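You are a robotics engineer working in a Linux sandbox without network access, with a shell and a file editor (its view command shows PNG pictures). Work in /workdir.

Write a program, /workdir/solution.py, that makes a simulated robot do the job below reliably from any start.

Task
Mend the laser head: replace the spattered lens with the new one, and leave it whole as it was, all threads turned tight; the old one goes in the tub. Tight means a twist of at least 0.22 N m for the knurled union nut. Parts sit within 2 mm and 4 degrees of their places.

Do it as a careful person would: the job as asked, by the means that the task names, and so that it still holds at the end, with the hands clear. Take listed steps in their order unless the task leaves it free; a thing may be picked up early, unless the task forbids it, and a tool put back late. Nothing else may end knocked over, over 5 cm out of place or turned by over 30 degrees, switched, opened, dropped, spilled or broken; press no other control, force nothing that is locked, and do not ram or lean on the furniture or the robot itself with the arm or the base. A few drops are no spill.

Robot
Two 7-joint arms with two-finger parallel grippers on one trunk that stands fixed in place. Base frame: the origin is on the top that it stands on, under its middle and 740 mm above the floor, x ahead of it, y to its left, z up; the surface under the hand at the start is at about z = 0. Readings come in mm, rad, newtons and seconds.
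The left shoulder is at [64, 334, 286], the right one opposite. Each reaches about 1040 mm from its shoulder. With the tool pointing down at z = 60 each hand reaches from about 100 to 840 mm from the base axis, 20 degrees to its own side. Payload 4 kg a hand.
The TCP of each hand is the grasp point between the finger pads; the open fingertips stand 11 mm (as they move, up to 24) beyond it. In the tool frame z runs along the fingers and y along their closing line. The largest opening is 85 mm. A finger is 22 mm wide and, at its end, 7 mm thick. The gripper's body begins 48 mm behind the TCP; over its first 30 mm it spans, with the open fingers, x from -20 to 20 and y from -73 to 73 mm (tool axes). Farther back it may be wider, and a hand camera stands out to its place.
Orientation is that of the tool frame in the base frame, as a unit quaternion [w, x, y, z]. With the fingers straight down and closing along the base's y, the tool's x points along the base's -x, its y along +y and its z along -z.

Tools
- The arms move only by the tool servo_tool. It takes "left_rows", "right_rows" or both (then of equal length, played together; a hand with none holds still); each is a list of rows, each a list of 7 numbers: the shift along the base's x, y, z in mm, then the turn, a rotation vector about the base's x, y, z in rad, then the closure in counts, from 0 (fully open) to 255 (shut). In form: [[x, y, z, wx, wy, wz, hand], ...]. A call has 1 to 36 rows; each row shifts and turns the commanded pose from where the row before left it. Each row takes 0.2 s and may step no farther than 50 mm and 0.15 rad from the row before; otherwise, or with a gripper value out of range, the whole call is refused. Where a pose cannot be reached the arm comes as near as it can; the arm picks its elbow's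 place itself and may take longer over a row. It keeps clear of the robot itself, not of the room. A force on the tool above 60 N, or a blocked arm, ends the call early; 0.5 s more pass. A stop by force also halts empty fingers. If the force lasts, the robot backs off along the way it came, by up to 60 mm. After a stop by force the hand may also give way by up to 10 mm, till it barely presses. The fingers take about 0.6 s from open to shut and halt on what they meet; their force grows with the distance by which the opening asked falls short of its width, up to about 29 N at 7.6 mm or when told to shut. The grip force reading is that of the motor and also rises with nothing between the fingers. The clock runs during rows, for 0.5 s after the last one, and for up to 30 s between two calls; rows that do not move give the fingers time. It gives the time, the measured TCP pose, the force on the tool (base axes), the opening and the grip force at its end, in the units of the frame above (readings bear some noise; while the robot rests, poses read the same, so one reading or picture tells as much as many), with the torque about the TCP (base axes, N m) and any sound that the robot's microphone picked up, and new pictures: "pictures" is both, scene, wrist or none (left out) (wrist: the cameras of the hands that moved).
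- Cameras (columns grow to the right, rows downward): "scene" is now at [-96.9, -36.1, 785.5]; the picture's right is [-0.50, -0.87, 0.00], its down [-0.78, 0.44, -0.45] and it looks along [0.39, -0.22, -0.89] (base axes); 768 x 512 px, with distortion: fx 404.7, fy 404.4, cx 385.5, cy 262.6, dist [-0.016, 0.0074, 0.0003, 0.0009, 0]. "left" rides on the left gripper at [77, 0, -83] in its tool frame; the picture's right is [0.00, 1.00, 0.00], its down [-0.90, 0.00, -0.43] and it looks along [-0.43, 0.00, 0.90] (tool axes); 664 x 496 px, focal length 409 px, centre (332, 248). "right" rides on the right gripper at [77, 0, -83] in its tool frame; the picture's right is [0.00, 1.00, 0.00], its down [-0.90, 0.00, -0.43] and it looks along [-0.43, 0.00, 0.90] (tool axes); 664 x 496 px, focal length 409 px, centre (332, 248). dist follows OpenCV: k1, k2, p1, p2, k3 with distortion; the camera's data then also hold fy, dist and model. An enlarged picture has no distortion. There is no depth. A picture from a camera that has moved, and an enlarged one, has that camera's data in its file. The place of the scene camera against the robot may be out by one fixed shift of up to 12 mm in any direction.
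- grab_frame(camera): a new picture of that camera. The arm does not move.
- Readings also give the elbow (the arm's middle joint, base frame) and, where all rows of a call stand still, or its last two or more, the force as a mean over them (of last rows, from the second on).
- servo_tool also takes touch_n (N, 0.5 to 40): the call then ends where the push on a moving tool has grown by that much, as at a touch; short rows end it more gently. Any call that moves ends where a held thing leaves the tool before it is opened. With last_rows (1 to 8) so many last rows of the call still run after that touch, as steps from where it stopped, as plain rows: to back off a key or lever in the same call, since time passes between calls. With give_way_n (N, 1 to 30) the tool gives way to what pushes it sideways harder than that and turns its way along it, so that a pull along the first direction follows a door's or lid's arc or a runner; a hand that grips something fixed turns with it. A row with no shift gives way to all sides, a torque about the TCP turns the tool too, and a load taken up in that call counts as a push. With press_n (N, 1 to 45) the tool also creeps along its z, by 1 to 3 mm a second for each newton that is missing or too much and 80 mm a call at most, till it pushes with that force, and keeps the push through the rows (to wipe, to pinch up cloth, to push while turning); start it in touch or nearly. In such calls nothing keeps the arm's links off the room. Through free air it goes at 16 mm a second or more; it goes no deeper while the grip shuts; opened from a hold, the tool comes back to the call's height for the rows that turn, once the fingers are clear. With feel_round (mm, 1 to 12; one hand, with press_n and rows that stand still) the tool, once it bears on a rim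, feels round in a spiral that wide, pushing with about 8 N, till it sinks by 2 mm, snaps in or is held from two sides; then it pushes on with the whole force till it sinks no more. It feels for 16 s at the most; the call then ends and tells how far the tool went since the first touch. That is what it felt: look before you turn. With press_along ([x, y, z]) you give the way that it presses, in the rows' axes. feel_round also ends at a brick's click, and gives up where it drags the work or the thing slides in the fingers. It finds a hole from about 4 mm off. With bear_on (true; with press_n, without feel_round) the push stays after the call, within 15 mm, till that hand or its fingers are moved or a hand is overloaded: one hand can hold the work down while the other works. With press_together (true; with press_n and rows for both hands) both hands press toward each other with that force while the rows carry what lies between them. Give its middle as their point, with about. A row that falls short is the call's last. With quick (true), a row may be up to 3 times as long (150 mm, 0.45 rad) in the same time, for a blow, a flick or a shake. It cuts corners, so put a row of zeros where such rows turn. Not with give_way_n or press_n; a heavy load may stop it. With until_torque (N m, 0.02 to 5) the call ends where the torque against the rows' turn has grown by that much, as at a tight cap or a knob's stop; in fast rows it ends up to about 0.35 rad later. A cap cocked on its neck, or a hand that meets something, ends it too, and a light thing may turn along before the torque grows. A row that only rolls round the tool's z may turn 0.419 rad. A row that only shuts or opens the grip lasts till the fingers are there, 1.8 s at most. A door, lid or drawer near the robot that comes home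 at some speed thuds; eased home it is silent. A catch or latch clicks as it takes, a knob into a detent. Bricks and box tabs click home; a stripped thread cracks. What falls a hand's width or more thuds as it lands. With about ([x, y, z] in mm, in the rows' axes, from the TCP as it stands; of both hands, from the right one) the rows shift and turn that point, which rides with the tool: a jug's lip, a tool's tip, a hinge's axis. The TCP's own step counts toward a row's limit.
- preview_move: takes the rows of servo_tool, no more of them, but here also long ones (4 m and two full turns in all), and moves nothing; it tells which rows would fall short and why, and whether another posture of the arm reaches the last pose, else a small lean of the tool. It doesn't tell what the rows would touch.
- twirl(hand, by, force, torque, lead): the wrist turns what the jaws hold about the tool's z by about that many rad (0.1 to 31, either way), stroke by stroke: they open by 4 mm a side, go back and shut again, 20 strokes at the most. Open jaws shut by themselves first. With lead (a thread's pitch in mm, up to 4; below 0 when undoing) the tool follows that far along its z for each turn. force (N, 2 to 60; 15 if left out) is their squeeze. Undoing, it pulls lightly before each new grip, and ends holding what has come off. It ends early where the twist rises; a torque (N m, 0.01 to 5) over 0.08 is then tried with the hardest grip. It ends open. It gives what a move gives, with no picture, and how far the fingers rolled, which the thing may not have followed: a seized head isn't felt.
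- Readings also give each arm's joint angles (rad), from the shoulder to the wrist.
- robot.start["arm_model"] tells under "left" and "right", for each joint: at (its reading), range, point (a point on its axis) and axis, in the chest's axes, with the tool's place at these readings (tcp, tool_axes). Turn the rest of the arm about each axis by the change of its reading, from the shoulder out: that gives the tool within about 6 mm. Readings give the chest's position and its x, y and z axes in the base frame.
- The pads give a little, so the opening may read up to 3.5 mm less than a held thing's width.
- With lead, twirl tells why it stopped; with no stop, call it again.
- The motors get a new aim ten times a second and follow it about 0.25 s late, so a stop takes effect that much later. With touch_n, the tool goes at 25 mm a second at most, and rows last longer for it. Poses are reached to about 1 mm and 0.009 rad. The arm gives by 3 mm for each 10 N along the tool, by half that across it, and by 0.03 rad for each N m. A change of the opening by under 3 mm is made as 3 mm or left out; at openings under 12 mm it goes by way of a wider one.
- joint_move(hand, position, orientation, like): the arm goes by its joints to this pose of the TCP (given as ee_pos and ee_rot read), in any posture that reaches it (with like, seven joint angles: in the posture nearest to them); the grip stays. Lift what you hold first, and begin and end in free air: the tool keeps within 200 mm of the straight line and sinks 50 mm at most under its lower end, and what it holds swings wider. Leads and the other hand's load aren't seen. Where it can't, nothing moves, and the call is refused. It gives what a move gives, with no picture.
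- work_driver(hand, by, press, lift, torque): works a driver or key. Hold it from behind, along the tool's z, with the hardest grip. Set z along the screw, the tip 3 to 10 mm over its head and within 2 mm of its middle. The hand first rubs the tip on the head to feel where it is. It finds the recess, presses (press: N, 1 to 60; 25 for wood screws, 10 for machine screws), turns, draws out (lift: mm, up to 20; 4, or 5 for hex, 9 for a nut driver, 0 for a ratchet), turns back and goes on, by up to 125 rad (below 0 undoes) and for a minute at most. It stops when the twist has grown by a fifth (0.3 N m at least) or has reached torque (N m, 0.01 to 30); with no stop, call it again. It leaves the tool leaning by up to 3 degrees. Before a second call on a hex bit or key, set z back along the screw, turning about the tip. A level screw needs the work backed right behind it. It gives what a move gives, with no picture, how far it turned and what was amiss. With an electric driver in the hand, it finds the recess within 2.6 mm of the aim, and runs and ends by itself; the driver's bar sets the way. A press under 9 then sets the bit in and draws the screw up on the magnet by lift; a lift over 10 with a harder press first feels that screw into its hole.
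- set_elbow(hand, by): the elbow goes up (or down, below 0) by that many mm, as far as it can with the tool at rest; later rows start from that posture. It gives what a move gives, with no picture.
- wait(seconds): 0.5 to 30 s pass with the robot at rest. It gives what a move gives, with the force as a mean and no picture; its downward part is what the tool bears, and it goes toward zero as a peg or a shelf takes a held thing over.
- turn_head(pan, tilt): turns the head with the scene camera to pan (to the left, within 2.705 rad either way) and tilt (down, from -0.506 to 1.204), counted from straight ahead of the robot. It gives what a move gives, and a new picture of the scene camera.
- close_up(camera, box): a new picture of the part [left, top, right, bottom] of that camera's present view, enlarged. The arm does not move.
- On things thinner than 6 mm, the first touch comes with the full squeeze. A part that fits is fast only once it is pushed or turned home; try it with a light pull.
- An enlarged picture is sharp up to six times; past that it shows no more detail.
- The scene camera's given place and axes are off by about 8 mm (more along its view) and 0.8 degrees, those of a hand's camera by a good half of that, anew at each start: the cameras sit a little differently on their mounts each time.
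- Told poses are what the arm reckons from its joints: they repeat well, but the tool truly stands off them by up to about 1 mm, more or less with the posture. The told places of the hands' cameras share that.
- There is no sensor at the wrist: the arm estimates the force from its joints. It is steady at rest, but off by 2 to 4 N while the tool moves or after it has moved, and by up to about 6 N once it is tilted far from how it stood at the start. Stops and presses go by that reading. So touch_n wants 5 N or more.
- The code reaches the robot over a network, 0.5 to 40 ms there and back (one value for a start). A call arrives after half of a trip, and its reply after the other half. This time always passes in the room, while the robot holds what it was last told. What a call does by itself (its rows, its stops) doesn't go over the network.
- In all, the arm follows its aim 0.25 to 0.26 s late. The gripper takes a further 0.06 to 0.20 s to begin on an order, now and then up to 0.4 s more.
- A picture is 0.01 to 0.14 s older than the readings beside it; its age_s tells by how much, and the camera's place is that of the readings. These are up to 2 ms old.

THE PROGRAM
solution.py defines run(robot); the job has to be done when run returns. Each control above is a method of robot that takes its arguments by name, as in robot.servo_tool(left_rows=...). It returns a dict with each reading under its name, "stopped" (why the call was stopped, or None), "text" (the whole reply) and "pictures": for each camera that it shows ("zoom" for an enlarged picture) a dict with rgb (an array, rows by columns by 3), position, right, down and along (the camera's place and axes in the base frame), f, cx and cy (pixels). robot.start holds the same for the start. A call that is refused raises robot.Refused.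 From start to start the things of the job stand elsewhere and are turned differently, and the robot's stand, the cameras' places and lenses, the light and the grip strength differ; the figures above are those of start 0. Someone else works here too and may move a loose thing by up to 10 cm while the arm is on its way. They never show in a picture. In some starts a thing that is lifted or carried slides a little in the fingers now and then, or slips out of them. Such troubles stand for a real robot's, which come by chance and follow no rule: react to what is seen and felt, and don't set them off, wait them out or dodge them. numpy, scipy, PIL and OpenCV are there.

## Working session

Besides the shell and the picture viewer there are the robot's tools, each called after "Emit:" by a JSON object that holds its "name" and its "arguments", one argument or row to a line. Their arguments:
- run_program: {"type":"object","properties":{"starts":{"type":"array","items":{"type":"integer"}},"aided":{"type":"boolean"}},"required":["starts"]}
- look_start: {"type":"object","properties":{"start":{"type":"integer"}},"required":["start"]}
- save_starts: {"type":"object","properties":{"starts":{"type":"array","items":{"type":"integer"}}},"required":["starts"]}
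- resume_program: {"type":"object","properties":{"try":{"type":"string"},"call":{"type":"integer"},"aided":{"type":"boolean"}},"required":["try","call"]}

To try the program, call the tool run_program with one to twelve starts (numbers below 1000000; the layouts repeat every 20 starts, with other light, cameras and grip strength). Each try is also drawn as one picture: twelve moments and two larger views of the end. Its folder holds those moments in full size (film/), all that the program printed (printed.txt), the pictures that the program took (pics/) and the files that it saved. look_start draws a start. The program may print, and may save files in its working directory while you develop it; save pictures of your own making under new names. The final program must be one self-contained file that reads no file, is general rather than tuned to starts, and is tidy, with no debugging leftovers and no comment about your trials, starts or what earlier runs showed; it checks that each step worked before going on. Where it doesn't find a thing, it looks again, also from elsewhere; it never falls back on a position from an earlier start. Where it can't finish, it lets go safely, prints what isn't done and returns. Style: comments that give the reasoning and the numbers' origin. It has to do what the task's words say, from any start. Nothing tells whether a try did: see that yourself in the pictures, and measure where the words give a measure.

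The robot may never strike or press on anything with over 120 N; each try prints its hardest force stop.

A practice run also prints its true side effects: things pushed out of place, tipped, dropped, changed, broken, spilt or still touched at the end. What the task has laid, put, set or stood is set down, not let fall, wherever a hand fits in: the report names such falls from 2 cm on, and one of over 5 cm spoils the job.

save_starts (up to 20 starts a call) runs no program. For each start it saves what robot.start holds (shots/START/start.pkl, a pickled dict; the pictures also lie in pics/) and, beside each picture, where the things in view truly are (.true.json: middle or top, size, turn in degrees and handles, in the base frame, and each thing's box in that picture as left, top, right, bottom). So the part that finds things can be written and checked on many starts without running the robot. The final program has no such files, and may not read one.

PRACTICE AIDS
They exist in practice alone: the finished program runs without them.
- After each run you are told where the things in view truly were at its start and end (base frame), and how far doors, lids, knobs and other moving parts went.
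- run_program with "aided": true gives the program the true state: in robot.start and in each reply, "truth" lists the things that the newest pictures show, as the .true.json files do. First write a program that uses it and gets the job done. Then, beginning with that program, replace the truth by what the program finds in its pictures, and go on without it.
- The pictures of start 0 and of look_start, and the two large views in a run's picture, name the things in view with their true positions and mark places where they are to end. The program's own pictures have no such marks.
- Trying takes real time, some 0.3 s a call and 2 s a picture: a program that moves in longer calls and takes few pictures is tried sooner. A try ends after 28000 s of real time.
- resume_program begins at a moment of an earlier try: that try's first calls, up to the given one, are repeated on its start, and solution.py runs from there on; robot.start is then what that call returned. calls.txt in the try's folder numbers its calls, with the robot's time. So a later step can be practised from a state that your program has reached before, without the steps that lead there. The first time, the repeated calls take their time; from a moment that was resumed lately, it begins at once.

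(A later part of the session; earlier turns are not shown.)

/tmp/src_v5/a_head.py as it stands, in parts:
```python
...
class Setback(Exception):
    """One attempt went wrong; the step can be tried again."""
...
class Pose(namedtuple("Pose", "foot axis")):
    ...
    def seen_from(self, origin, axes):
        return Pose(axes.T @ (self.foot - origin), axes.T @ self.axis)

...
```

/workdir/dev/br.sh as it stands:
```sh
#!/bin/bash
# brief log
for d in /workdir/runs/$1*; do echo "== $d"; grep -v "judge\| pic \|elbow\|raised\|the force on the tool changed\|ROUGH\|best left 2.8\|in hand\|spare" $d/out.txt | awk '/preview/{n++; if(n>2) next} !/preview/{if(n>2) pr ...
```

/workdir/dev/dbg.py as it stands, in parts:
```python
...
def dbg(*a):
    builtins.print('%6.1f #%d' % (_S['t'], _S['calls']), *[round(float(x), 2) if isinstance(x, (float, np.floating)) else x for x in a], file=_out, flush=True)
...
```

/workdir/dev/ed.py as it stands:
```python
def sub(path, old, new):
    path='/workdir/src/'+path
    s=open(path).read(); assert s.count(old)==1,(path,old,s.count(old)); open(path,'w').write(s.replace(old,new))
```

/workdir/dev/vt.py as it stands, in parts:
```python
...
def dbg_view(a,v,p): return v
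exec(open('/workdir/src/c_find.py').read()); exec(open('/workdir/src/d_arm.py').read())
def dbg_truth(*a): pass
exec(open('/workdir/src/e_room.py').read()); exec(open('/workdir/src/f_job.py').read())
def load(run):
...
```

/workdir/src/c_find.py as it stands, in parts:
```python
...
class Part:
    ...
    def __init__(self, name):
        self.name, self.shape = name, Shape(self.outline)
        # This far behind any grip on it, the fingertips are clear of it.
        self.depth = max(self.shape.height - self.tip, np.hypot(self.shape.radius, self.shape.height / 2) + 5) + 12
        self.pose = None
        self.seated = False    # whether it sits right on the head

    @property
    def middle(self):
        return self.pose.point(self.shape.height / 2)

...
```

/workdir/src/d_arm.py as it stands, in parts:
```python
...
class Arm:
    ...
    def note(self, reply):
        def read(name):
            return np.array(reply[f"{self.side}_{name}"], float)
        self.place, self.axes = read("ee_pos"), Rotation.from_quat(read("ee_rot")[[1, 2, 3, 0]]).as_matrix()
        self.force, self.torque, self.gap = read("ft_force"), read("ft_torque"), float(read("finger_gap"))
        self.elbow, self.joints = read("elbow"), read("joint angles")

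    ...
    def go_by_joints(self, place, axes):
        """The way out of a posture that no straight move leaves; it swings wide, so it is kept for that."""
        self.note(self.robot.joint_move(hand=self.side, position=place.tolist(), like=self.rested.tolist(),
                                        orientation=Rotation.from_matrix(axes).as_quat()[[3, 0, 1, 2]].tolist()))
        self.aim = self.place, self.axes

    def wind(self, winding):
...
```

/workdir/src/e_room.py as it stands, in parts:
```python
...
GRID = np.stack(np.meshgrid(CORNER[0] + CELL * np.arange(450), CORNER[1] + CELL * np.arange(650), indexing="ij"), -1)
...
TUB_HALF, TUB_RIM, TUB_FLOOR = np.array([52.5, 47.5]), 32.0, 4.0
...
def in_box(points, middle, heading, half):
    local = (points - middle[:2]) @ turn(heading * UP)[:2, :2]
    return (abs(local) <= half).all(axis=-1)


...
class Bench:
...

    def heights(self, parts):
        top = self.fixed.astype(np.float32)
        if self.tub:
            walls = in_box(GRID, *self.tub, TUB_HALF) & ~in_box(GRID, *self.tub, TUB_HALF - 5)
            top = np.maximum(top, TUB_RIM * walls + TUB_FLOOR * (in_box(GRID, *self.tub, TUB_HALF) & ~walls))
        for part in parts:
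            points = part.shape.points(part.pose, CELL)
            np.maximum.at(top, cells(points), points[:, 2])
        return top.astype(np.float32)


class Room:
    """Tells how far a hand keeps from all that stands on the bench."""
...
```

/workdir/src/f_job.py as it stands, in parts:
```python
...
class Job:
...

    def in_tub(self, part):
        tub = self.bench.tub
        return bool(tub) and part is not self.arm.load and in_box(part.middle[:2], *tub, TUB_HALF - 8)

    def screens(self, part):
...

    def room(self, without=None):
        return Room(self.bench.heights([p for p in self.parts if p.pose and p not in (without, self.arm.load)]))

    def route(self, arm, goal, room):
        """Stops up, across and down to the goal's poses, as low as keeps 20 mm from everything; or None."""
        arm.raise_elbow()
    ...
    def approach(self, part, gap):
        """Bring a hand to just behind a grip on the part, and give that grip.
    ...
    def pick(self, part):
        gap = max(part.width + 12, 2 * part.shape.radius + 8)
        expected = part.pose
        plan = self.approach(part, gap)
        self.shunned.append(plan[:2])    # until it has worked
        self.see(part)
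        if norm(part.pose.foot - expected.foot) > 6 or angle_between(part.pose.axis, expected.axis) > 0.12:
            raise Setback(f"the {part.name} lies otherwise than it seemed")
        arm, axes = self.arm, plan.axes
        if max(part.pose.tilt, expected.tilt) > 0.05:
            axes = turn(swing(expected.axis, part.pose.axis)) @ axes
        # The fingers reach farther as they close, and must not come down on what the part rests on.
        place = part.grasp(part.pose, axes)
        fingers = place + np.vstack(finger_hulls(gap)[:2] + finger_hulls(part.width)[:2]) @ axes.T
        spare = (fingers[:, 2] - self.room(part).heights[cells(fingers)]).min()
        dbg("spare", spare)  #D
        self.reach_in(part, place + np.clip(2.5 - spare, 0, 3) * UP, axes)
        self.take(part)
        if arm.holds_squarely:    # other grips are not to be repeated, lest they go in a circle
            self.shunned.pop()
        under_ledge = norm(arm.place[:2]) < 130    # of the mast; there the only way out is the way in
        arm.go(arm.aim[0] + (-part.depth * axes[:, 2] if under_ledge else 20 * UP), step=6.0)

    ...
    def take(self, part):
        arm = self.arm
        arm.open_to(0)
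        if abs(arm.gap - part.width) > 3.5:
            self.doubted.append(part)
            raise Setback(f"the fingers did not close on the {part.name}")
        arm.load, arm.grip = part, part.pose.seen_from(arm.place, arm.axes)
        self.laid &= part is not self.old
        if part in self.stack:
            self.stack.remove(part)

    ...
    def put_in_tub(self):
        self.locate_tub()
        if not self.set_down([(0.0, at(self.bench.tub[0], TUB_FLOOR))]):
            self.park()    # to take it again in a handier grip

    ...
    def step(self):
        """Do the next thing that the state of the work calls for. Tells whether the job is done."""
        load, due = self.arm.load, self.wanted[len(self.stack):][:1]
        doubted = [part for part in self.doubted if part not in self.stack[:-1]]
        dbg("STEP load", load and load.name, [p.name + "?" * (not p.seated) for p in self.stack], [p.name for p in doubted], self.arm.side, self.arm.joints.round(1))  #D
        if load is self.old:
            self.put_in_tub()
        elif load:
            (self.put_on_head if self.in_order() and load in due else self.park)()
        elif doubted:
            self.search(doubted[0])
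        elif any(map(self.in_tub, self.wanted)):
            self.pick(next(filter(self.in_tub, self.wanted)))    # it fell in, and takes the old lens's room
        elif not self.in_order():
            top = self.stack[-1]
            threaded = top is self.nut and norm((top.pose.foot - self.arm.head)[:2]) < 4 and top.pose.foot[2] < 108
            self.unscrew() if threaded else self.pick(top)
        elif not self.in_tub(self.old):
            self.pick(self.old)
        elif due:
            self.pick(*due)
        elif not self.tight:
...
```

```bash
cd /workdir; sed -n 372,383p runs/056_start5/calls.txt; sed -n 505,516p runs/056_start9/calls.txt;  dev/br.sh 056_start9 200 | grep -n -B3 -A4 "no way there" | cut -c1-200 | head -40; dev/br.sh 056_start18 200 | grep -n -B3 -A4 "no way there" | cut -c1-200 | head -40
```

```text
372 568.8 s servo_tool
373 570.5 s servo_tool
374 570.5 s close_up
375 572.4 s set_elbow
376 572.5 s preview_move
377 577.7 s servo_tool
378 580.2 s set_elbow
379 594.2 s joint_move
380 595.2 s servo_tool
381 595.3 s preview_move
382 599.6 s servo_tool
383 599.7 s grab_frame
505 805.4 s servo_tool
506 806.9 s servo_tool
507 807.0 s close_up
508 809.1 s set_elbow
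509 810.0 s servo_tool
510 812.3 s servo_tool
511 813.8 s set_elbow
512 813.9 s preview_move
513 820.6 s servo_tool
514 840.6 s joint_move
515 841.4 s servo_tool
516 841.5 s preview_move
148- 806.9 #507 SEE nozzle c [ 307.53 -276.82   38.7 ] tilt 1.0 sure 0.49 ERR [-0.5 -0.8 -3.3] true tilt 0
149- 806.9 #507 SETBACK the nozzle is not where it should be
150- 812.3 #510 STEP load None ['new lens'] ['nozzle', 'nozzle'] left [ 0.   1.3 -1.2  2.2  2.8  0.5 -1.5]
151: 820.6 #513 SETBACK it found no way there; nothing moved
152- 820.6 #513 STEP load None ['new lens'] ['nozzle', 'nozzle'] left [-0.6  0.2  0.5  1.2  3.  -1.7 -3. ]
153: 820.6 #513 SETBACK it found no way there; nothing moved
154- 820.6 #513 STEP load None ['new lens'] ['nozzle', 'nozzle'] left [-0.6  0.2  0.5  1.2  3.  -1.7 -3. ]
155: 820.6 #513 SETBACK it found no way there; nothing moved
156- 820.6 #513 STEP load None ['new lens'] ['nozzle', 'nozzle'] left [-0.6  0.2  0.5  1.2  3.  -1.7 -3. ]
157: 820.6 #513 SETBACK it found no way there; nothing moved
158- 820.6 #513 STEP load None ['new lens'] ['nozzle', 'nozzle'] left [-0.6  0.2  0.5  1.2  3.  -1.7 -3. ]
159- 841.4 #516 best right 2.8 [ 307.7  -276.28  300.  ] 0.8 [ 0.  0. -1.] 1
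160- 861.7 #528 INSPECT nozzle c [ 308.27 -276.35   41.99] tilt 0.67 sure 0.69 ERR [ 0.3 -0.4 -0. ] true tilt 0
161- 861.7 #528 STEP load None ['new lens'] [] left [ 0.9  1.1 -0.8  0.8  0.7  1.4  0.5]
114- 541.1 #374 SEE nozzle c [ 308.58 -274.37   39.81] tilt 1.34 sure 0.46 ERR [-0.4 -0.4 -2.2] true tilt 0
115- 541.1 #374 SETBACK the nozzle is not where it should be
116- 546.1 #377 STEP load None ['new lens'] ['nozzle', 'nozzle'] left [ 0.6  0.8 -0.1  2.2  0.8 -0.9  0. ]
117: 552.7 #379 SETBACK it found no way there; nothing moved
118- 552.7 #379 STEP load None ['new lens'] ['nozzle', 'nozzle'] left [-0.4  0.2  0.8  1.3  3.  -1.7 -3. ]
119: 552.7 #379 SETBACK it found no way there; nothing moved
120- 552.7 #379 STEP load None ['new lens'] ['nozzle', 'nozzle'] left [-0.4  0.2  0.8  1.3  3.  -1.7 -3. ]
121: 552.7 #379 SETBACK it found no way there; nothing moved
122- 552.7 #379 STEP load None ['new lens'] ['nozzle', 'nozzle'] left [-0.4  0.2  0.8  1.3  3.  -1.7 -3. ]
123: 552.7 #379 SETBACK it found no way there; nothing moved
124- 552.7 #379 STEP load None ['new lens'] ['nozzle', 'nozzle'] left [-0.4  0.2  0.8  1.3  3.  -1.7 -3. ]
125- 575.8 #383 best right 2.8 [ 307.67 -276.44  300.  ] 0.8 [ 0.  0. -1.] 1
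126- 598.1 #396 INSPECT nozzle c [ 308.28 -273.67   41.49] tilt 0.47 sure 0.65 ERR [-0.7  0.3 -0.5] true tilt 0
127- 598.1 #396 STEP load None ['new lens'] [] left [ 1.   1.1 -0.7  0.8  0.6  1.4  0.5]
```

```bash
cd /workdir; dev/br.sh 056_start6 170 | sed -n 1,200p | grep -n "SLIP\|tub\|STEP\|SETBACK\|best\|SEE\|spare\|drag" | cut -c1-190 | head -70; cat runs/056_start6/printed.txt; ls runs/056_start6
```

```text
7:  94.4 #59 STEP load None ['spattered lens', 'nozzle', 'union nut'] [] right [ 1.6  0.4  0.6  1.8 -0.2  1.1 -2.2]
8: 102.5 #63 best left 15.67 [229.52  42.15 126.23] 0.01 [-0.28  0.49 -0.83] 14
20: 270.5 #147 STEP load union nut ['spattered lens', 'nozzle'] [] left [ 0.7  0.1 -0.4  1.9  0.   1.1  2.4]
22: 270.5 #149 best left -7.48 [ 306.02 -267.77   42.17] 0.14 [ 0.   -0.01 -1.  ] 71
25: 285.3 #159 SEE union nut c [ 306.26 -268.33   17.47] tilt 1.14 sure 0.9 ERR [ 0.3 -0.3 -0.5] true tilt 0
26: 285.3 #159 STEP load None ['spattered lens', 'nozzle'] [] left [ 1.2  1.   0.1  1.  -0.1  1.2 -0.1]
27: 286.7 #161 best left 2.01 [225.17  49.69 158.19] 0.01 [ 0.  0. -1.] 19
28: 290.1 #163 SEE nozzle c [224.74  50.79 148.25] tilt 0.41 sure 0.85 ERR [-0.3  0.8 -1.7] true tilt 0
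29: 297.6 #167 STEP load nozzle ['spattered lens'] [] left [ 1.1  0.2  0.1  2.1 -0.   0.8  0. ]
31: 297.6 #169 best left -7.26 [309.43 287.94  48.41] 0.19 [-0.01  0.   -1.  ] 71
34: 302.9 #172 SLIP the nozzle slipped out of the fingers [281.8  208.96 144.99]
35: 306.0 #174 STEP load None ['spattered lens'] ['nozzle'] left [ 0.8 -0.   0.3  2.2  0.   1.  -0.2]
37: 318.7 #186 STEP load None ['spattered lens'] [] left [ 0.6  0.2 -0.   2.4  0.   0.6  0.8]
38: 322.7 #188 best left 20.01 [225.17  49.69 127.66] 0.01 [ 0.  0. -1.] 102
39: 324.8 #190 SEE spattered lens c [225.03  50.08 106.55] tilt 0.15 sure 0.9 ERR [ 0.   0.1 -0.5] true tilt 0
40: 331.0 #194 STEP load spattered lens [] [] left [ 1.1  0.3  0.1  2.1 -0.   0.7  0.1]
43: 335.4 #198 SLIP the spattered lens slipped out of the fingers [224.27 -79.13 145.55]
44: 338.9 #200 STEP load None [] ['spattered lens'] left [ 1.3  0.4  0.2  1.7 -0.1  1.1 -0.5]
46: 351.3 #212 STEP load None [] [] left [ 1.1  0.5 -0.2  1.9  0.1  0.8  0.7]
47: 356.1 #214 best left 21.33 [204.05 -62.88  28.19] 1.24 [ 0. -0. -1.] 2
48: 362.9 #218 SEE spattered lens c [203.9  -63.07   6.89] tilt 0.69 sure 0.93 ERR [-0.1 -0.1 -1.1] true tilt 0
49: 372.8 #222 MOVED used tub [ 227. -132.    6.] [ 225. -131.   24.] None hand [204.5 -63.9  31.8]
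50: 372.8 #222 MOVED tub [ 227. -132.   18.] [ 225. -131.   36.] 1 hand [204.5 -63.9  31.8]
51: 372.8 #222 STEP load spattered lens [] [] left [ 1.4  0.6  0.3  1.9 -0.3  0.6 -1. ]
52: 375.1 #224 MOVED used tub [ 225. -131.   24.] [ 213. -201.  142.] None hand [203.6 -63.4  50.6]
53: 375.1 #224 MOVED tub [ 225. -131.   36.] [ 213. -200.  154.] 1 hand [203.6 -63.4  50.6]
54: 375.1 #225 tub None
55: 378.6 #227 MOVED used tub [ 212. -201.  143.] [ 153. -118.  143.] None hand [ 222.5 -129.6  169.3]
56: 378.6 #227 MOVED tub [ 212. -201.  155.] [ 153. -119.  155.] 1 hand [ 222.5 -129.6  169.3]
57: 378.6 #228 tub None
58: 378.6 #229 best left 4.3 [ 223. -130.  170.] -2.3 [ 0.  0. -1.] 1
59: 382.0 #230 MOVED used tub [ 153. -118.  143.] [230. -59. 142.] None hand [ 223.6 -130.6  170.3]
60: 382.0 #230 MOVED tub [ 153. -119.  155.] [230. -59. 154.] 1 hand [ 223.6 -130.6  170.3]
61: 382.0 #231 tub None
62: 382.0 #232 best left 4.3 [ 223. -130.  170.] 2.3 [ 0.  0. -1.] 1
63: 389.8 #233 MOVED used tub [230. -59. 142.] [ 293. -145.  142.] None hand [ 222.9 -129.9  169.7]
64: 389.8 #233 MOVED tub [230. -59. 154.] [ 293. -145.  154.] 0 hand [ 222.9 -129.9  169.7]
65: 389.8 #234 tub None
66: 392.5 #236 MOVED used tub [ 293. -145.  142.] [ 256. -184.    4.] None hand [ 223.1 -130.2  169.7]
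67: 392.5 #236 MOVED tub [ 293. -145.  154.] [ 256. -184.   16.] 0 hand [ 223.1 -130.2  169.7]
70: 395.1 #238 SLIP the spattered lens slipped out of the fingers [ 222.68 -129.29  244.2 ]
71: 395.1 #238 STEP load None [] ['spattered lens'] left [ 1.4  0.5  0.3  1.4 -0.1  1.3 -0.9]
73: 406.2 #250 STEP load None [] [] left [ 1.1  0.5 -0.2  1.8  0.1  0.8  0.7]
74: 410.0 #252 best left 4.03 [215.67 -77.44  27.14] 1.13 [ 0. -0. -1.] 11
75: 416.3 #256 SEE spattered lens c [215.35 -77.75   7.19] tilt 179.05 sure 0.95 ERR [-0.7 -0.8 -0.8] true tilt 180
76: 421.7 #260 STEP load spattered lens [] [] left [ 1.4  0.7  0.3  1.9 -0.3  0.6 -0.8]
77: 423.8 #263 tub (array([ 256.06, -184.24]), np.float64(1.8157750060567805))
79: 423.8 #265 best left 7.35 [ 256.09 -183.97   34.72] 0.69 [-0.01 -0.01 -1.  ] 18
82: 428.5 #268 SLIP the spattered lens slipped out of the fingers [ 256.22 -184.4   109.78]
83: 431.6 #270 STEP load None [] ['spattered lens'] left [ 1.3  0.7  0.2  1.3 -0.2  1.1 -0.5]
85: 445.4 #282 STEP load None [] [] left [ 1.1  0.5 -0.2  1.9  0.1  0.8  0.7]
86: 450.7 #284 best left 2.14 [188.08 -64.81  28.59] 0.06 [ 0.01 -0.   -1.  ] 80
87: 456.4 #288 SEE spattered lens c [188.31 -64.66   6.99] tilt 0.2 sure 0.96 ERR [ 0.3  0.3 -1. ] true tilt 0
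88: 462.3 #292 STEP load spattered lens [] [] left [ 1.3  0.6  0.   2.  -0.   0.6  0. ]
89: 465.0 #295 tub (array([ 257.13, -184.23]), np.float64(1.8313987069078395))
91: 465.0 #297 best left 7.36 [ 256.79 -183.87   32.91] 0.69 [ 0.01 -0.01 -1.  ] 14
94: 476.0 #307 SEE spattered lens c [ 257.52 -184.21   11.2 ] tilt 0.09 sure 0.96 ERR [ 0.5 -0.2 -0.8] true tilt 0
95: 476.0 #307 STEP load None [] [] left [ 1.3  0.8  0.2  1.5 -0.2  0.9 -0.5]
96: 486.2 #312 best right 2.24 [132.59 145.15  27.48] 0.01 [ 0.    0.02 -1.  ] 19
97: 495.5 #316 SEE new lens c [131.44 144.74   6.99] tilt 0.43 sure 0.97 ERR [-0.6 -0.3 -1. ] true tilt 0
98: 501.9 #320 STEP load new lens [] [] right [ 1.3  0.7 -0.1  1.7  0.1  0.7 -0.1]
111: 529.7 #352 SEE new lens c [223.98  49.93 106.28] tilt 0.58 sure 0.92 ERR [-1.  -0.1 -0.7] true tilt 0
113: 529.7 #353 STEP load None ['new lens'] [] right [ 1.1  0.4 -0.1  1.8  0.1  0.9 -0. ]
114: 538.5 #358 best left 7.76 [255.95 181.03  35.85] -1.18 [-0.25 -0.16 -0.95] 5
115: 545.6 #362 SEE nozzle c [250.96 183.38  17.21] tilt 92.39 sure 0.72 ERR [-0.   0.4  0.2] true tilt 92
116: 553.1 #366 STEP load nozzle ['new lens'] [] left [ 2.8 -0.7  2.3  2.4  0.5  0.5  0.6]
119: 558.8 #370 best left 48.39 [310.07 288.67  33.42] -1.77 [ 0.   -0.3  -0.95] 29
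122: 570.3 #380 SEE nozzle c [304.24 287.96  13.23] tilt 99.81 sure 0.73 ERR [ 0.2 -0.  -0.8] true tilt 99
123: 570.3 #380 STEP load None ['new lens'] [] left [ 2.1 -0.5  2.2  2.4  0.2  0.5  1.6]
124: 573.6 #383 best left 14.04 [304.83 295.97  28.23] 0.91 [-0.05 -0.67 -0.74] 2
Looking for it, as the nozzle slipped out of the fingers.
Looking for it, as the spattered lens slipped out of the fingers.
Looking for it, as the spattered lens slipped out of the fingers.
Looking for it, as the spattered lens slipped out of the fingers.
The laser head is mended.
calls.txt
film
film.png
log.pkl
out.txt
pics
printed.txt
solution.py
state.pkl
```

```bash
cd /workdir; cat > /tmp/ed1.py <<'EOF'
exec(open('/workdir/dev/ed.py').read())
sub('d_arm.py', '''        self.note(self.robot.joint_move(hand=self.side, position=place.tolist(), like=self.rested.tolist(),
                                        orientation=Rotation.from_matrix(axes).as_quat()[[3, 0, 1, 2]].tolist()))
        self.aim = self.place, self.axes
''', '''        goal = dict(position=place.tolist(), orientation=Rotation.from_matrix(axes).as_quat()[[3, 0, 1, 2]].tolist())
        for _ in range(12):    # the robot searches for a way at random, so one refusal is not final
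            with suppress(self.robot.Refused):
                self.note(self.robot.joint_move(hand=self.side, like=self.rested.tolist(), **goal))
                self.aim = self.place, self.axes
                dbg("by joints", _, self.joints)  #D
                return
        raise Setback(f"the {self.side} arm finds no way out of its posture")
''')
sub('e_room.py', '''    def heights(self, parts):
        top = self.fixed.astype(np.float32)
        if self.tub:
            walls = in_box(GRID, *self.tub, TUB_HALF) & ~in_box(GRID, *self.tub, TUB_HALF - 5)
            top = np.maximum(top, TUB_RIM * walls + TUB_FLOOR * (in_box(GRID, *self.tub, TUB_HALF) & ~walls))
''', '''    def heights(self, parts, hollow_tub):
        top = self.fixed.astype(np.float32)
        if self.tub:
            inside = in_box(GRID, *self.tub, TUB_HALF - 5) & hollow_tub
            top = np.maximum(top, in_box(GRID, *self.tub, TUB_HALF) * np.where(inside, TUB_FLOOR, TUB_RIM))
''')
sub('f_job.py', '''    def in_tub(self, part):
        tub = self.bench.tub
        return bool(tub) and part is not self.arm.load and in_box(part.middle[:2], *tub, TUB_HALF - 8)
''', '''    def in_tub(self, part, margin=8.0):
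        tub = self.bench.tub
        return bool(tub) and part is not self.arm.load and in_box(part.middle[:2], *tub, TUB_HALF - margin)
''')
sub('f_job.py', '''    def room(self, without=None):
        return Room(self.bench.heights([p for p in self.parts if p.pose and p not in (without, self.arm.load)]))
''', '''    def room(self, without=None):
        """The tub counts as solid unless the work is in it, lest the fingers close on its wall along with a part."""
        parts = [part for part in self.parts if part.pose and part not in (without, self.arm.load)]
        return Room(self.bench.heights(parts, self.in_tub(without, 0.0) if without else self.arm.load is self.old))
''')
sub('f_job.py', '''        expected = part.pose
        plan = self.approach(part, gap)
''', '''        expected, part.tries = part.pose, part.tries + 1
        plan = self.approach(part, gap)
''')
sub('f_job.py', '''        arm.load, arm.grip = part, part.pose.seen_from(arm.place, arm.axes)
        self.laid &= part is not self.old
''', '''        arm.load, arm.grip, part.tries = part, part.pose.seen_from(arm.place, arm.axes), 0
        self.laid &= part is not self.old
''')
sub('c_find.py', '''        self.seated = False    # whether it sits right on the head
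''', '''        self.seated = False    # whether it sits right on the head
        self.tries = 0         # at picking it up, since that last worked
''')
sub('f_job.py', '''        doubted = [part for part in self.doubted if part not in self.stack[:-1]]
''', '''        doubted = [part for part in self.doubted if part not in self.stack[:-1]]
        strays = [part for part in self.wanted if part.pose and self.in_tub(part)]
''')
sub('f_job.py', '''        if load is self.old:
            self.put_in_tub()
''', '''        if load is self.old and not strays:
            self.put_in_tub()
''')
sub('f_job.py', '''        elif any(map(self.in_tub, self.wanted)):
            self.pick(next(filter(self.in_tub, self.wanted)))    # it fell in, and takes the old lens's room
''', '''        elif strays:
            # What fell into the tub comes out first. If the old lens hems it in there, that has to make way.
            self.pick(min(strays + [self.old] * bool(self.in_tub(self.old)), key=lambda part: part.tries))
''')
EOF
python3 /tmp/ed1.py; grep -n "heights(" src/*.py dev/dbg.py; cat dev/x13.py; cat dev/hook.sh
```

```text
src/e_room.py:62:        self.fixed = np.max([self.leaflet(), self.head_heights(), robot], axis=0)
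src/e_room.py:68:    def head_heights(self):
src/e_room.py:99:    def heights(self, parts, hollow_tub):
src/f_job.py:291:        return Room(self.bench.heights(parts, self.in_tub(without, 0.0) if without else self.arm.load is self.old))
SCEN = None
_follow = Arm.follow; _D = dict(rng=None, left=SCEN[1], due=None, load=None)
def follow(self, poses, **stop_at):
    if _D['rng'] is None: _D['rng'] = np.random.default_rng(int(abs(self.robot.start['left_ee_pos'][0]) * 10) + SCEN[0])
    rng = _D['rng']
    if self.load is not _D['load']:
        _D['load'] = self.load
        _D['due'] = rng.uniform(20, 380) if self.load and _D['left'] and rng.random() < SCEN[2] else None
    if self.load and _D['due'] is not None and len(poses) > 2 and not stop_at:
        d = np.cumsum([norm(b[0] - a[0]) for a, b in zip([self.aim] + poses, poses)])
        k = int(np.searchsorted(d, _D['due']))
        if k < min(len(poses), 34):
            _D['due'] = None; _D['left'] -= 1; part = self.load; poses = poses[:k + 3]
            rows = self.rows(poses)
            for r in rows[max(k - 1, 0):]: r[6] = int(255 * (1 - (part.width + 10) / 85))
            self.load = _D['load'] = None
            self.note(self.robot.servo_tool(**{self.side + '_rows': rows})); self.aim = self.place, self.axes
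            part.pose = self.grip.carried_by(self.place, self.axes); self.closure = rows[-1][6]
            self.robot.wait(seconds=2)
            t = [t for t in self.robot.grab_frame(camera='scene')['truth'] if t['name'] == _N.get(part.name, part.name)]
            dbg('ROUND dropped', part.name, 'at', part.pose.foot, '->', *([np.array(t[0]['centre']), t[0]['tilt']] if t else []))
            raise Slip(part)
        _D['due'] -= d[-1]
    return _follow(self, poses, **stop_at)
Arm.follow = follow
#!/bin/bash
cd /workdir; (cat src/[a-z]_*.py dev/dbg.py; sed "s|^SCEN = .*|SCEN = $2|" dev/$1.py) > solution.py
```

```bash
cd /workdir; grep -n "^SCEN" runs/056_start6/solution.py runs/049_start*/solution.py | head -3; S=$(grep "^SCEN" runs/056_start6/solution.py | sed 's/SCEN = //'); dev/hook.sh x13 "$S"; grep -n "^SCEN" solution.py
```

```text
runs/056_start6/solution.py:1876:SCEN = (3, 4, 0.75)
runs/049_start10/solution.py:1867:SCEN = (2, 4, 0.75)
runs/049_start11/solution.py:1867:SCEN = (2, 4, 0.75)
1886:SCEN = (3, 4, 0.75)
```

Emit:
{"name": "run_program", "arguments": {
  "starts": [6,7,9,18,8,10,11,12,13,15,16,19],
  "aided": true
}}

```text
start 6: the program ran to its end; ended at 3089 s after 1597 calls; force stops 0; side effects: union nut was dropped, not set down; head nozzle was dropped, not set down; picture: runs/057_start6/film.png
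truly, at the start (base frame, mm): new lens middle [132.0, 145.0, 8.0], turned -140.0 degrees; welding nozzle middle [225.0, 50.0, 150.0], turned -90.0 degrees; knurled union nut middle [225.0, 50.0, 114.0], turned -90.0 degrees; used tub top [225.0, -135.0, 4.0], turned -90.0 degrees; laser head leaflet middle [442.0, 131.0, 133.0], turned -105.0 degrees; optics pad middle [220.0, 220.0, 3.0], turned -90.0 degrees
truly, at the end (base frame, mm): welding nozzle middle [225.0, 49.0, 150.0], turned -166.0 degrees; knurled union nut middle [225.0, 50.0, 114.0], turned -100.0 degrees; spattered lens middle [227.0, -135.0, 12.0], turned -61.0 degrees; used tub top [225.0, -135.0, 4.0], turned -90.0 degrees
Looking for it, as the union nut slipped out of the fingers.
Looking for it, as the union nut slipped out of the fingers.
Looking for it, as the union nut slipped out of the fingers.
Looking for it, as the union nut slipped out of the fingers.
Once more, as the left arm did not get where it should.
Once more, as the left arm did not get where it should.
Looking for it, as the nozzle slipped out of the fingers.
Once more, as the left arm did not get where it should.
Once more, as no grip had room at the nozzle.
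Looking for it, as the nozzle slipped out of the fingers.
Once more, as no grip had room at the union nut.
Once more, as no grip had room at the union nut.
Once more, as no grip had room at the union nut.
Looking for it, as the union nut slipped out of the fingers.
The laser head is mended.

start 7: the program ran to its end; ended at 1051 s after 663 calls; force stops 0; side effects: none; picture: runs/057_start7/film.png
truly, at the start (base frame, mm): new lens middle [88.0, 59.0, 8.0], turned 79.0 degrees; welding nozzle middle [225.0, 100.0, 150.0], turned -90.0 degrees; knurled union nut middle [225.0, 100.0, 114.0], turned -90.0 degrees; used tub top [225.0, -85.0, 4.0], turned -90.0 degrees; laser head leaflet middle [428.0, 220.0, 133.0], turned -95.0 degrees; tub middle [225.0, -85.0, 16.0], turned -90.0 degrees
truly, at the end (base frame, mm): welding nozzle middle [225.0, 99.0, 150.0], turned -111.0 degrees; knurled union nut middle [225.0, 100.0, 114.0], turned 49.0 degrees; spattered lens middle [226.0, -86.0, 12.0], turned -60.0 degrees; used tub top [225.0, -85.0, 4.0], turned -90.0 degrees
Looking for it, as the union nut slipped out of the fingers.
Looking for it, as the nozzle slipped out of the fingers.
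Looking for it, as the new lens slipped out of the fingers.
Looking for it, as the new lens slipped out of the fingers.
Once more, as no grip had room at the new lens.
Looking for it, as the new lens slipped out of the fingers.
Looking for it, as the new lens slipped out of the fingers.
Looking for it, as the new lens slipped out of the fingers.
Looking for it, as the union nut slipped out of the fingers.
The laser head is mended.

start 9: the program ran to its end; ended at 737 s after 460 calls; force stops 0; side effects: none; picture: runs/057_start9/film.png
truly, at the start (base frame, mm): new lens middle [285.0, -34.0, 8.0], turned 55.0 degrees; welding nozzle middle [275.0, 50.0, 150.0], turned -90.0 degrees; knurled union nut middle [275.0, 50.0, 114.0], turned -90.0 degrees; used tub top [275.0, -135.0, 4.0], turned -90.0 degrees; laser head leaflet middle [478.0, 21.0, 133.0], turned -92.0 degrees; tub middle [275.0, -135.0, 16.0], turned -90.0 degrees; optics pad middle [270.0, 220.0, 3.0], turned -90.0 degrees
truly, at the end (base frame, mm): new lens middle [286.0, -41.0, 8.0], turned 57.0 degrees; welding nozzle middle [278.0, -4.0, 51.0], turned -83.0 degrees; knurled union nut middle [341.0, 309.0, 18.0], turned -6.0 degrees; spattered lens middle [275.0, 50.0, 107.0], turned -90.0 degrees; used tub top [275.0, -135.0, 4.0], turned -90.0 degrees
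Looking for it, as the union nut slipped out of the fingers.
Looking for it, as the nozzle slipped out of the fingers.
Stopping, as the nozzle was not found.
Not done: the new lens is not in its place on the head; the nozzle is not in its place on the head; the union nut is not in its place on the head; the union nut is not tight; the spattered lens is not set down in the tub.

start 18: the program ran to its end; ended at 851 s after 557 calls; force stops 0; side effects: none; picture: runs/057_start18/film.png
truly, at the start (base frame, mm): new lens middle [113.0, 3.0, 8.0], turned -157.0 degrees; welding nozzle middle [275.0, 50.0, 150.0], turned -90.0 degrees; knurled union nut middle [275.0, 50.0, 114.0], turned -90.0 degrees; used tub top [275.0, -135.0, 4.0], turned -90.0 degrees; laser head leaflet middle [491.0, 15.0, 133.0], turned -100.0 degrees; optics pad middle [270.0, 220.0, 3.0], turned -90.0 degrees; tub middle [275.0, -135.0, 16.0], turned -90.0 degrees
truly, at the end (base frame, mm): welding nozzle middle [275.0, 50.0, 150.0], turned 47.0 degrees; knurled union nut middle [275.0, 50.0, 114.0], turned 57.0 degrees; spattered lens middle [275.0, -135.0, 12.0], turned 21.0 degrees; used tub top [275.0, -135.0, 4.0], turned -90.0 degrees
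Looking for it, as the union nut slipped out of the fingers.
Looking for it, as the nozzle slipped out of the fingers.
Looking for it, as the new lens slipped out of the fingers.
Looking for it, as the new lens slipped out of the fingers.
Once more, as the nozzle is not where it should be.
The laser head is mended.

start 8: the program ran to its end; ended at 2171 s after 1096 calls; force stops 0; side effects: none; picture: runs/057_start8/film.png
truly, at the start (base frame, mm): new lens middle [84.0, 176.0, 8.0], turned 100.0 degrees; welding nozzle middle [175.0, 0.0, 150.0], turned -90.0 degrees; knurled union nut middle [175.0, 0.0, 114.0], turned -90.0 degrees; used tub top [175.0, -185.0, 4.0], turned -90.0 degrees; laser head leaflet middle [421.0, 114.0, 133.0], turned -79.0 degrees
truly, at the end (base frame, mm): new lens middle [84.0, 176.0, 8.0], turned 100.0 degrees; welding nozzle middle [175.0, 0.0, 150.0], turned -90.0 degrees; knurled union nut middle [181.0, -183.0, 22.0], turned -120.0 degrees; spattered lens middle [175.0, 0.0, 107.0], turned -90.0 degrees; used tub top [175.0, -184.0, 4.0], turned -91.0 degrees
Looking for it, as the union nut slipped out of the fingers.
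Once more, as no grip had room at the union nut.
Once more, as no grip had room at the union nut.
Once more, as no grip had room at the union nut.
Once more, as no grip had room at the union nut.
Once more, as no grip had room at the union nut.
Once more, as no grip had room at the union nut.
Once more, as no grip had room at the union nut.
Once more, as no grip had room at the union nut.
Once more, as no grip had room at the union nut.
Once more, as no grip had room at the union nut.
Once more, as no grip had room at the union nut.
Once more, as no grip had room at the union nut.
Once more, as no grip had room at the union nut.
Once more, as no grip had room at the union nut.
Once more, as no grip had room at the union nut.
Once more, as no grip had room at the union nut.
Once more, as no grip had room at the union nut.
Once more, as no grip had room at the union nut.
Once more, as no grip had room at the union nut.
Once more, as no grip had room at the union nut.
Once more, as no grip had room at the union nut.
Once more, as no grip had room at the union nut.
Once more, as no grip had room at the union nut.
Once more, as no grip had room at the union nut.
Once more, as no grip had room at the union nut.
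Once more, as no grip had room at the union nut.
Once more, as the union nut is not where it should be.
Once more, as the union nut is not where it should be.
Once more, as no grip had room at the union nut.
Once more, as no grip had room at the union nut.
Stopping, as too much went wrong.
Not done: the new lens is not in its place on the head; the union nut is not in its place on the head; the union nut is not tight; the spattered lens is not set down in the tub.

start 10: the program ran to its end; ended at 997 s after 600 calls; force stops 0; side effects: none; picture: runs/057_start10/film.png
truly, at the start (base frame, mm): new lens middle [136.0, 88.0, 8.0], turned -116.0 degrees; welding nozzle middle [275.0, 50.0, 150.0], turned -90.0 degrees; knurled union nut middle [275.0, 50.0, 114.0], turned -90.0 degrees; used tub top [275.0, -135.0, 4.0], turned -90.0 degrees; laser head leaflet middle [498.0, -56.0, 133.0], turned -77.0 degrees
truly, at the end (base frame, mm): welding nozzle middle [275.0, 50.0, 150.0], turned -81.0 degrees; knurled union nut middle [275.0, 50.0, 114.0], turned -80.0 degrees; spattered lens middle [278.0, -136.0, 12.0], turned -60.0 degrees; used tub top [275.0, -135.0, 4.0], turned -90.0 degrees
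Looking for it, as the union nut slipped out of the fingers.
Looking for it, as the union nut slipped out of the fingers.
Looking for it, as the union nut slipped out of the fingers.
Looking for it, as the union nut slipped out of the fingers.
Looking for it, as the new lens slipped out of the fingers.
Looking for it, as the new lens slipped out of the fingers.
The laser head is mended.

start 11: the program ran to its end; ended at 818 s after 524 calls; force stops 0; side effects: none; picture: runs/057_start11/film.png
truly, at the start (base frame, mm): new lens middle [160.0, -103.0, 8.0], turned -92.0 degrees; welding nozzle middle [275.0, 0.0, 150.0], turned -90.0 degrees; knurled union nut middle [275.0, 0.0, 114.0], turned -90.0 degrees; used tub top [275.0, -185.0, 4.0], turned -90.0 degrees; laser head leaflet middle [579.0, 47.0, 133.0], turned -79.0 degrees; optics pad middle [270.0, 170.0, 3.0], turned -90.0 degrees; tub middle [275.0, -185.0, 16.0], turned -90.0 degrees
truly, at the end (base frame, mm): welding nozzle middle [275.0, 0.0, 150.0], turned 51.0 degrees; knurled union nut middle [275.0, 0.0, 114.0], turned 59.0 degrees; spattered lens middle [277.0, -184.0, 12.0], turned -56.0 degrees; used tub top [275.0, -185.0, 4.0], turned -90.0 degrees
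Looking for it, as the union nut slipped out of the fingers.
Looking for it, as the union nut slipped out of the fingers.
Looking for it, as the nozzle slipped out of the fingers.
Looking for it, as the nozzle slipped out of the fingers.
Once more, as the left arm did not get where it should.
Once more, as the left arm did not get where it should.
The laser head is mended.

start 12: the program ran to its end; ended at 760 s after 489 calls; force stops 0; side effects: none; picture: runs/057_start12/film.png
truly, at the start (base frame, mm): new lens middle [191.0, -19.0, 14.0], turned -151.0 degrees; welding nozzle middle [225.0, 50.0, 150.0], turned -90.0 degrees; knurled union nut middle [225.0, 50.0, 114.0], turned -90.0 degrees; used tub top [225.0, -135.0, 4.0], turned -90.0 degrees; laser head leaflet middle [421.0, 113.0, 133.0], turned -97.0 degrees; optics pad middle [220.0, 220.0, 3.0], turned -90.0 degrees; tub middle [225.0, -135.0, 16.0], turned -90.0 degrees
truly, at the end (base frame, mm): welding nozzle middle [225.0, 50.0, 150.0], turned -90.0 degrees; knurled union nut middle [225.0, 50.0, 114.0], turned 73.0 degrees; spattered lens middle [226.0, -136.0, 12.0], turned -61.0 degrees; used tub top [225.0, -136.0, 4.0], turned -90.0 degrees
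Looking for it, as the new lens slipped out of the fingers.
Looking for it, as the union nut slipped out of the fingers.
Looking for it, as the union nut slipped out of the fingers.
Looking for it, as the union nut slipped out of the fingers.
The laser head is mended.

start 13: the program ran to its end; ended at 901 s after 571 calls; force stops 0; side effects: cover glass old was dropped, not set down; picture: runs/057_start13/film.png
truly, at the start (base frame, mm): new lens middle [268.0, -9.0, 8.0], turned 81.0 degrees; welding nozzle middle [175.0, 0.0, 150.0], turned -90.0 degrees; knurled union nut middle [175.0, 0.0, 114.0], turned -90.0 degrees; used tub top [175.0, -185.0, 4.0], turned -90.0 degrees; laser head leaflet middle [461.0, 53.0, 133.0], turned -105.0 degrees
truly, at the end (base frame, mm): welding nozzle middle [175.0, 0.0, 150.0], turned -81.0 degrees; knurled union nut middle [175.0, 0.0, 114.0], turned 3.0 degrees; spattered lens middle [175.0, -185.0, 12.0], turned 0.0 degrees; used tub top [175.0, -185.0, 4.0], turned -90.0 degrees
Looking for it, as the union nut slipped out of the fingers.
Looking for it, as the union nut slipped out of the fingers.
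Looking for it, as the spattered lens slipped out of the fingers.
Looking for it, as the new lens slipped out of the fingers.
Once more, as the tub seemed to have been moved.
Once more, as the tub seemed to have been moved.
The laser head is mended.

start 15: the program ran to its end; ended at 982 s after 534 calls; force stops 0; side effects: union nut on the floor; picture: runs/057_start15/film.png
truly, at the start (base frame, mm): new lens middle [164.0, 67.0, 8.0], turned -172.0 degrees; welding nozzle middle [275.0, -50.0, 150.0], turned -90.0 degrees; knurled union nut middle [275.0, -50.0, 114.0], turned -90.0 degrees; used tub top [275.0, -235.0, 4.0], turned -90.0 degrees; laser head leaflet middle [636.0, -75.0, 133.0], turned -87.0 degrees; tub middle [275.0, -235.0, 16.0], turned -90.0 degrees
truly, at the end (base frame, mm): new lens middle [164.0, 67.0, 8.0], turned -172.0 degrees; welding nozzle middle [275.0, -50.0, 150.0], turned -90.0 degrees; spattered lens middle [275.0, -50.0, 107.0], turned -90.0 degrees; used tub top [275.0, -235.0, 4.0], turned -90.0 degrees
Looking for it, as the union nut slipped out of the fingers.
Stopping, as the union nut was not found.
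Not done: the new lens is not in its place on the head; the union nut is not in its place on the head; the union nut is not tight; the spattered lens is not set down in the tub.

start 16: the program ran to its end; ended at 982 s after 635 calls; force stops 0; side effects: none; picture: runs/057_start16/film.png
truly, at the start (base frame, mm): new lens middle [256.0, 160.0, 13.0], turned -133.0 degrees; welding nozzle middle [275.0, -50.0, 150.0], turned -90.0 degrees; knurled union nut middle [275.0, -50.0, 114.0], turned -90.0 degrees; used tub top [275.0, -235.0, 4.0], turned -90.0 degrees; optics pad middle [281.0, 112.0, 3.0], turned -116.0 degrees; laser head leaflet middle [636.0, -69.0, 133.0], turned -83.0 degrees
truly, at the end (base frame, mm): welding nozzle middle [275.0, -50.0, 150.0], turned -108.0 degrees; knurled union nut middle [275.0, -50.0, 114.0], turned 63.0 degrees; spattered lens middle [277.0, -235.0, 12.0], turned -60.0 degrees; used tub top [275.0, -235.0, 4.0], turned -90.0 degrees
Looking for it, as the union nut slipped out of the fingers.
Looking for it, as the union nut slipped out of the fingers.
Looking for it, as the union nut slipped out of the fingers.
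Looking for it, as the union nut slipped out of the fingers.
Looking for it, as the new lens slipped out of the fingers.
Once more, as the left arm finds no way there.
Once more, as the left arm finds no way there.
Once more, as the left arm finds no way there.
Once more, as the left arm finds no way there.
The laser head is mended.

start 19: the program ran to its end; ended at 787 s after 516 calls; force stops 0; side effects: none; picture: runs/057_start19/film.png
truly, at the start (base frame, mm): new lens middle [395.0, 160.0, 8.0], turned -74.0 degrees; welding nozzle middle [275.0, -50.0, 150.0], turned -90.0 degrees; knurled union nut middle [275.0, -50.0, 114.0], turned -90.0 degrees; used tub top [275.0, -235.0, 4.0], turned -90.0 degrees; laser head leaflet middle [514.0, -101.0, 133.0], turned -97.0 degrees; optics pad middle [270.0, 120.0, 3.0], turned -90.0 degrees; tub middle [275.0, -235.0, 16.0], turned -90.0 degrees
truly, at the end (base frame, mm): welding nozzle middle [275.0, -50.0, 150.0], turned 63.0 degrees; knurled union nut middle [275.0, -50.0, 114.0], turned 71.0 degrees; spattered lens middle [277.0, -232.0, 22.0], turned 61.0 degrees; used tub top [275.0, -235.0, 4.0], turned -90.0 degrees
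Looking for it, as the nozzle slipped out of the fingers.
Looking for it, as the spattered lens slipped out of the fingers.
Once more, as no grip had room at the spattered lens.
Looking for it, as the new lens slipped out of the fingers.
Looking for it, as the nozzle slipped out of the fingers.
The laser head is mended.
```

```bash
cd /workdir; dev/br.sh 057_start8 170 | sed -n '/SLIP/,$p' | head -50; echo; dev/br.sh 057_start16 190 | grep -B6 -A6 "no way there" | head -50
```

```text
 276.6 #153 SLIP the union nut slipped out of the fingers [ 309.34 -175.8   219.38]
 276.6 #153 STEP load None ['spattered lens', 'nozzle'] ['union nut'] left [ 1.3  0.6  0.3  1.1 -0.2  1.4  0.1]
 287.4 #163 best left 4.8 [ 188.74 -187.44  130.  ] -0.8 [ 0.  0. -1.] 1
 295.6 #167 best left 4.3 [ 188.74 -187.44  130.  ] -2.3 [ 0.  0. -1.] 1
 305.3 #171 best left 4.3 [ 188.74 -187.44  130.  ] 2.3 [ 0.  0. -1.] 1
 313.9 #174 INSPECT union nut c [ 185.57 -187.47   21.31] tilt 178.11 sure 0.63 ERR [-0.4  0.5 -0.7] true tilt 180
 313.9 #174 STEP load None ['spattered lens', 'nozzle'] [] left [ 1.7  0.8  0.7  1.5 -0.5  1.1 -1.9]
 324.5 #176 best left 5.17 [ 185.57 -187.47   31.66] 1.34 [ 0.  0. -1.] 66
 332.2 #180 drag union nut False [-17.68  17.68   0.  ] [ 185.2 -187.7   33.3] [-0.7  1.4  2.9] True
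 334.1 #181 MOVED knurled union nut [ 186. -188.   21.] [ 170. -173.   21.] 180 hand [ 185.2 -187.7   33.3]
 334.1 #181 dragged [ 169.6 -171.5   33.4] [ 3.7 -1.3  5.2] 13.6
 335.7 #183 SETBACK no grip had room at the union nut
 339.0 #185 STEP load None ['spattered lens', 'nozzle'] ['union nut'] left [ 1.6  0.7  0.5  1.6 -0.4  1.  -1.1]
 352.6 #195 best left 7.47 [ 162.55 -166.36  130.  ] -0.8 [ 0.  0. -1.] 1
 360.7 #199 best left 4.3 [ 162.55 -166.36  130.  ] -2.3 [ 0.  0. -1.] 1
 370.5 #203 best left 4.3 [ 162.55 -166.36  130.  ] 2.3 [ 0.  0. -1.] 1
 379.1 #206 INSPECT union nut c [ 169.3  -170.32   22.05] tilt 177.95 sure 0.64 ERR [ 0.3 -0.3  0.1] true tilt 180
 379.1 #206 STEP load None ['spattered lens', 'nozzle'] [] left [ 1.8  0.7  0.7  1.6 -0.5  1.  -1.9]
 388.4 #208 best left 4.68 [ 169.3  -170.32   32.44] 0.06 [ 0.  0. -1.] 63
 398.0 #212 drag union nut False [ 12.5  -21.65   0.  ] [ 169.5 -170.8   33.4] [-0.8  2.7  2.3] True
 399.9 #213 MOVED knurled union nut [ 169. -171.   21.] [ 180. -191.   21.] 180 hand [ 169.5 -170.8   33.4]
 399.9 #213 dragged [ 181.3 -193.8   33.4] [0.1 2.6 6.7] 13.6
 401.5 #215 SETBACK no grip had room at the union nut
 404.7 #217 STEP load None ['spattered lens', 'nozzle'] ['union nut'] left [ 1.4  0.7  0.1  1.5 -0.1  1.   0. ]
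 416.1 #227 best left 20.8 [ 180.69 -190.42  130.  ] -0.8 [ 0.  0. -1.] 1
 424.4 #231 best left 4.3 [ 180.69 -190.42  130.  ] -2.3 [ 0.  0. -1.] 1
 434.1 #235 best left 4.3 [ 180.69 -190.42  130.  ] 2.3 [ 0.  0. -1.] 1
 443.1 #238 INSPECT union nut c [ 180.79 -190.65   21.48] tilt 178.24 sure 0.63 ERR [-0.2  0.4 -0.5] true tilt 180
 443.1 #238 STEP load None ['spattered lens', 'nozzle'] [] left [ 1.7  0.7  0.6  1.5 -0.4  1.1 -1.9]
 452.7 #240 best left 4.44 [ 180.79 -190.65   31.8 ] -0.22 [ 0.  0. -1.] 63
 462.4 #244 drag union nut False [-12.5   21.65   0.  ] [ 181.  -190.5   33.2] [-0.5  1.5  2.9] True
 464.4 #245 MOVED knurled union nut [ 181. -191.   21.] [ 168. -172.   21.] 180 hand [ 181.  -190.5   33.2]
 464.4 #245 dragged [ 168.6 -169.5   33.3] [1.1 0.6 4.8] 13.6
 466.0 #247 SETBACK no grip had room at the union nut
 469.2 #249 STEP load None ['spattered lens', 'nozzle'] ['union nut'] left [ 1.3  0.7 -0.1  1.6  0.1  0.9  0.2]
 484.0 #259 best left 4.8 [ 162.9  -165.12  130.  ] -0.8 [ 0.  0. -1.] 1
 492.2 #263 best left 4.3 [ 162.9  -165.12  130.  ] -2.3 [ 0.  0. -1.] 1
 501.4 #267 best left 4.3 [ 162.9  -165.12  130.  ] 2.3 [ 0.  0. -1.] 1
 510.2 #270 INSPECT union nut c [ 167.32 -169.87   21.95] tilt 177.26 sure 0.63 ERR [-0.7  0.1 -0. ] true tilt 180
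 510.2 #270 STEP load None ['spattered lens', 'nozzle'] [] left [ 1.7  0.7  0.5  1.6 -0.4  1.  -2. ]
 520.0 #272 best left 4.86 [ 167.32 -169.87   32.5 ] 0.58 [ 0.  0. -1.] 63
 528.9 #276 drag union nut False [ 12.5  -21.65   0.  ] [ 167.1 -170.5   33.3] [0.6 0.3 1.3] True
 530.8 #277 MOVED knurled union nut [ 168. -170.   21.] [ 178. -190.   21.] 180 hand [ 167.1 -170.5   33.3]
 530.8 #277 dragged [ 179.6 -191.1   33.2] [-0.9  5.5  7.9] 14.3
 532.6 #279 SETBACK no grip had room at the union nut
 535.6 #281 STEP load None ['spattered lens', 'nozzle'] ['union nut'] left [ 1.4  0.7  0.   1.5 -0.   1.  -0.5]
 550.1 #293 INSPECT union nut c [ 178.68 -189.62   21.52] tilt 179.79 sure 0.66 ERR [-0.3  0.4 -0.5] true tilt 180
 550.1 #293 STEP load None ['spattered lens', 'nozzle'] [] left [ 0.8  0.7 -0.5  1.7 -0.   0.7  0.8]
 555.2 #295 best left 4.41 [ 178.68 -189.62   31.49] 0.31 [ 0.  0. -1.] 60
 563.1 #299 drag union nut False [-12.5   21.65   0.  ] [ 178.7 -189.    33.2] [1.5 2.4 3.5] True

 709.3 #434 SEE new lens c [346.08 194.56   7.26] tilt 0.3 sure 0.98 ERR [ 0.1  0.6 -0.7] true tilt 0
 715.4 #438 STEP load new lens [] [] left [ 2.9 -0.7  2.3  2.3  1.   0.6 -1. ]
 715.4 #439 GRIP new lens c [346.63 194.45  27.12] tilt 0.21 sure 0.98 ERR [-0.4  0.4  0.1] true tilt 0
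 716.9 #441    preview: left hand would fall short: row 3, 4 (row 3: joint 1 at its end (1 is at the shoulder); short by 106.0 mm and 0.279 rad; another posture of 
 716.9 #442    preview: left hand would fall short: row 3, 4 (row 3: joint 1 at its end (1 is at the shoulder); short by 101.0 mm and 0.262 rad; another posture of 
   ( 4 previews)
 716.9 #444 SETBACK the left arm finds no way there
 718.5 #445 STEP load new lens [] [] left [ 2.9 -0.6  2.4  2.3  0.8  0.6 -0.9]
 718.5 #446 GRIP new lens c [345.56 194.37  42.23] tilt 0.17 sure 0.98 ERR [-0.4  0.4 -0.8] true tilt 0
 719.9 #448    preview: left hand would fall short: row 3, 4 (row 3: joint 1 at its end (1 is at the shoulder); short by 106.0 mm and 0.279 rad; another posture of 
 719.9 #449    preview: left hand would fall short: row 3, 4 (row 3: joint 1 at its end (1 is at the shoulder); short by 100.0 mm and 0.262 rad; another posture of 
   ( 4 previews)
 719.9 #451 SETBACK the left arm finds no way there
 721.5 #452 STEP load new lens [] [] left [ 2.9 -0.6  2.3  2.3  0.8  0.6 -0.8]
 721.5 #453 GRIP new lens c [346.46 193.97  57.21] tilt 0.13 sure 0.98 ERR [-0.5 -0.   0.2] true tilt 0
 722.8 #455    preview: left hand would fall short: row 3, 4 (row 3: joint 1 at its end (1 is at the shoulder); short by 106.0 mm and 0.279 rad; another posture of 
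 722.8 #456    preview: left hand would fall short: row 3, 4 (row 3: joint 1 at its end (1 is at the shoulder); short by 100.0 mm and 0.262 rad; another posture of 
   ( 4 previews)
 722.8 #458 SETBACK the left arm finds no way there
 724.4 #459 STEP load new lens [] [] left [ 2.9 -0.5  2.3  2.3  0.7  0.6 -0.7]
 724.4 #460 GRIP new lens c [345.84 195.28  72.09] tilt 0.21 sure 0.98 ERR [-0.2  0.3 -0.9] true tilt 0
 724.4 #461    preview: left hand would fall short: row 3, 4 (row 3: joint 1 at its end (1 is at the shoulder); short by 106.0 mm and 0.279 rad; another posture of 
 724.4 #462    preview: left hand would fall short: row 3, 4 (row 3: joint 1 at its end (1 is at the shoulder); short by 100.0 mm and 0.262 rad; another posture of 
   ( 4 previews)
 724.4 #464 SETBACK the left arm finds no way there
 730.1 #467 STEP load new lens [] [] left [ 1.6 -0.2  2.5  1.3  0.1  1.7 -0.1]
 730.1 #468 GRIP new lens c [279.61 659.49 408.63] tilt 0.42 sure 0.96 ERR [-0.4 -0.5 -0.4] true tilt 0
 737.5 #472 GRIP new lens c [274.91 -50.04 130.8 ] tilt 0.6 sure 0.91 ERR [-0.1 -0.  -0.2] true tilt 1
 738.9 #474 GRIP new lens c [275.87 -49.88 116.16] tilt 0.3 sure 0.97 ERR [-0.1  0.1  0.2] true tilt 0
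 741.5 #476 on head new lens 3.57 [0.3 0.4 1.1]
 743.0 #479 GRIP new lens c [275.69 -49.93 117.85] tilt 0.29 sure 0.98 ERR [-0.3  0.1 -0.1] true tilt 0
```

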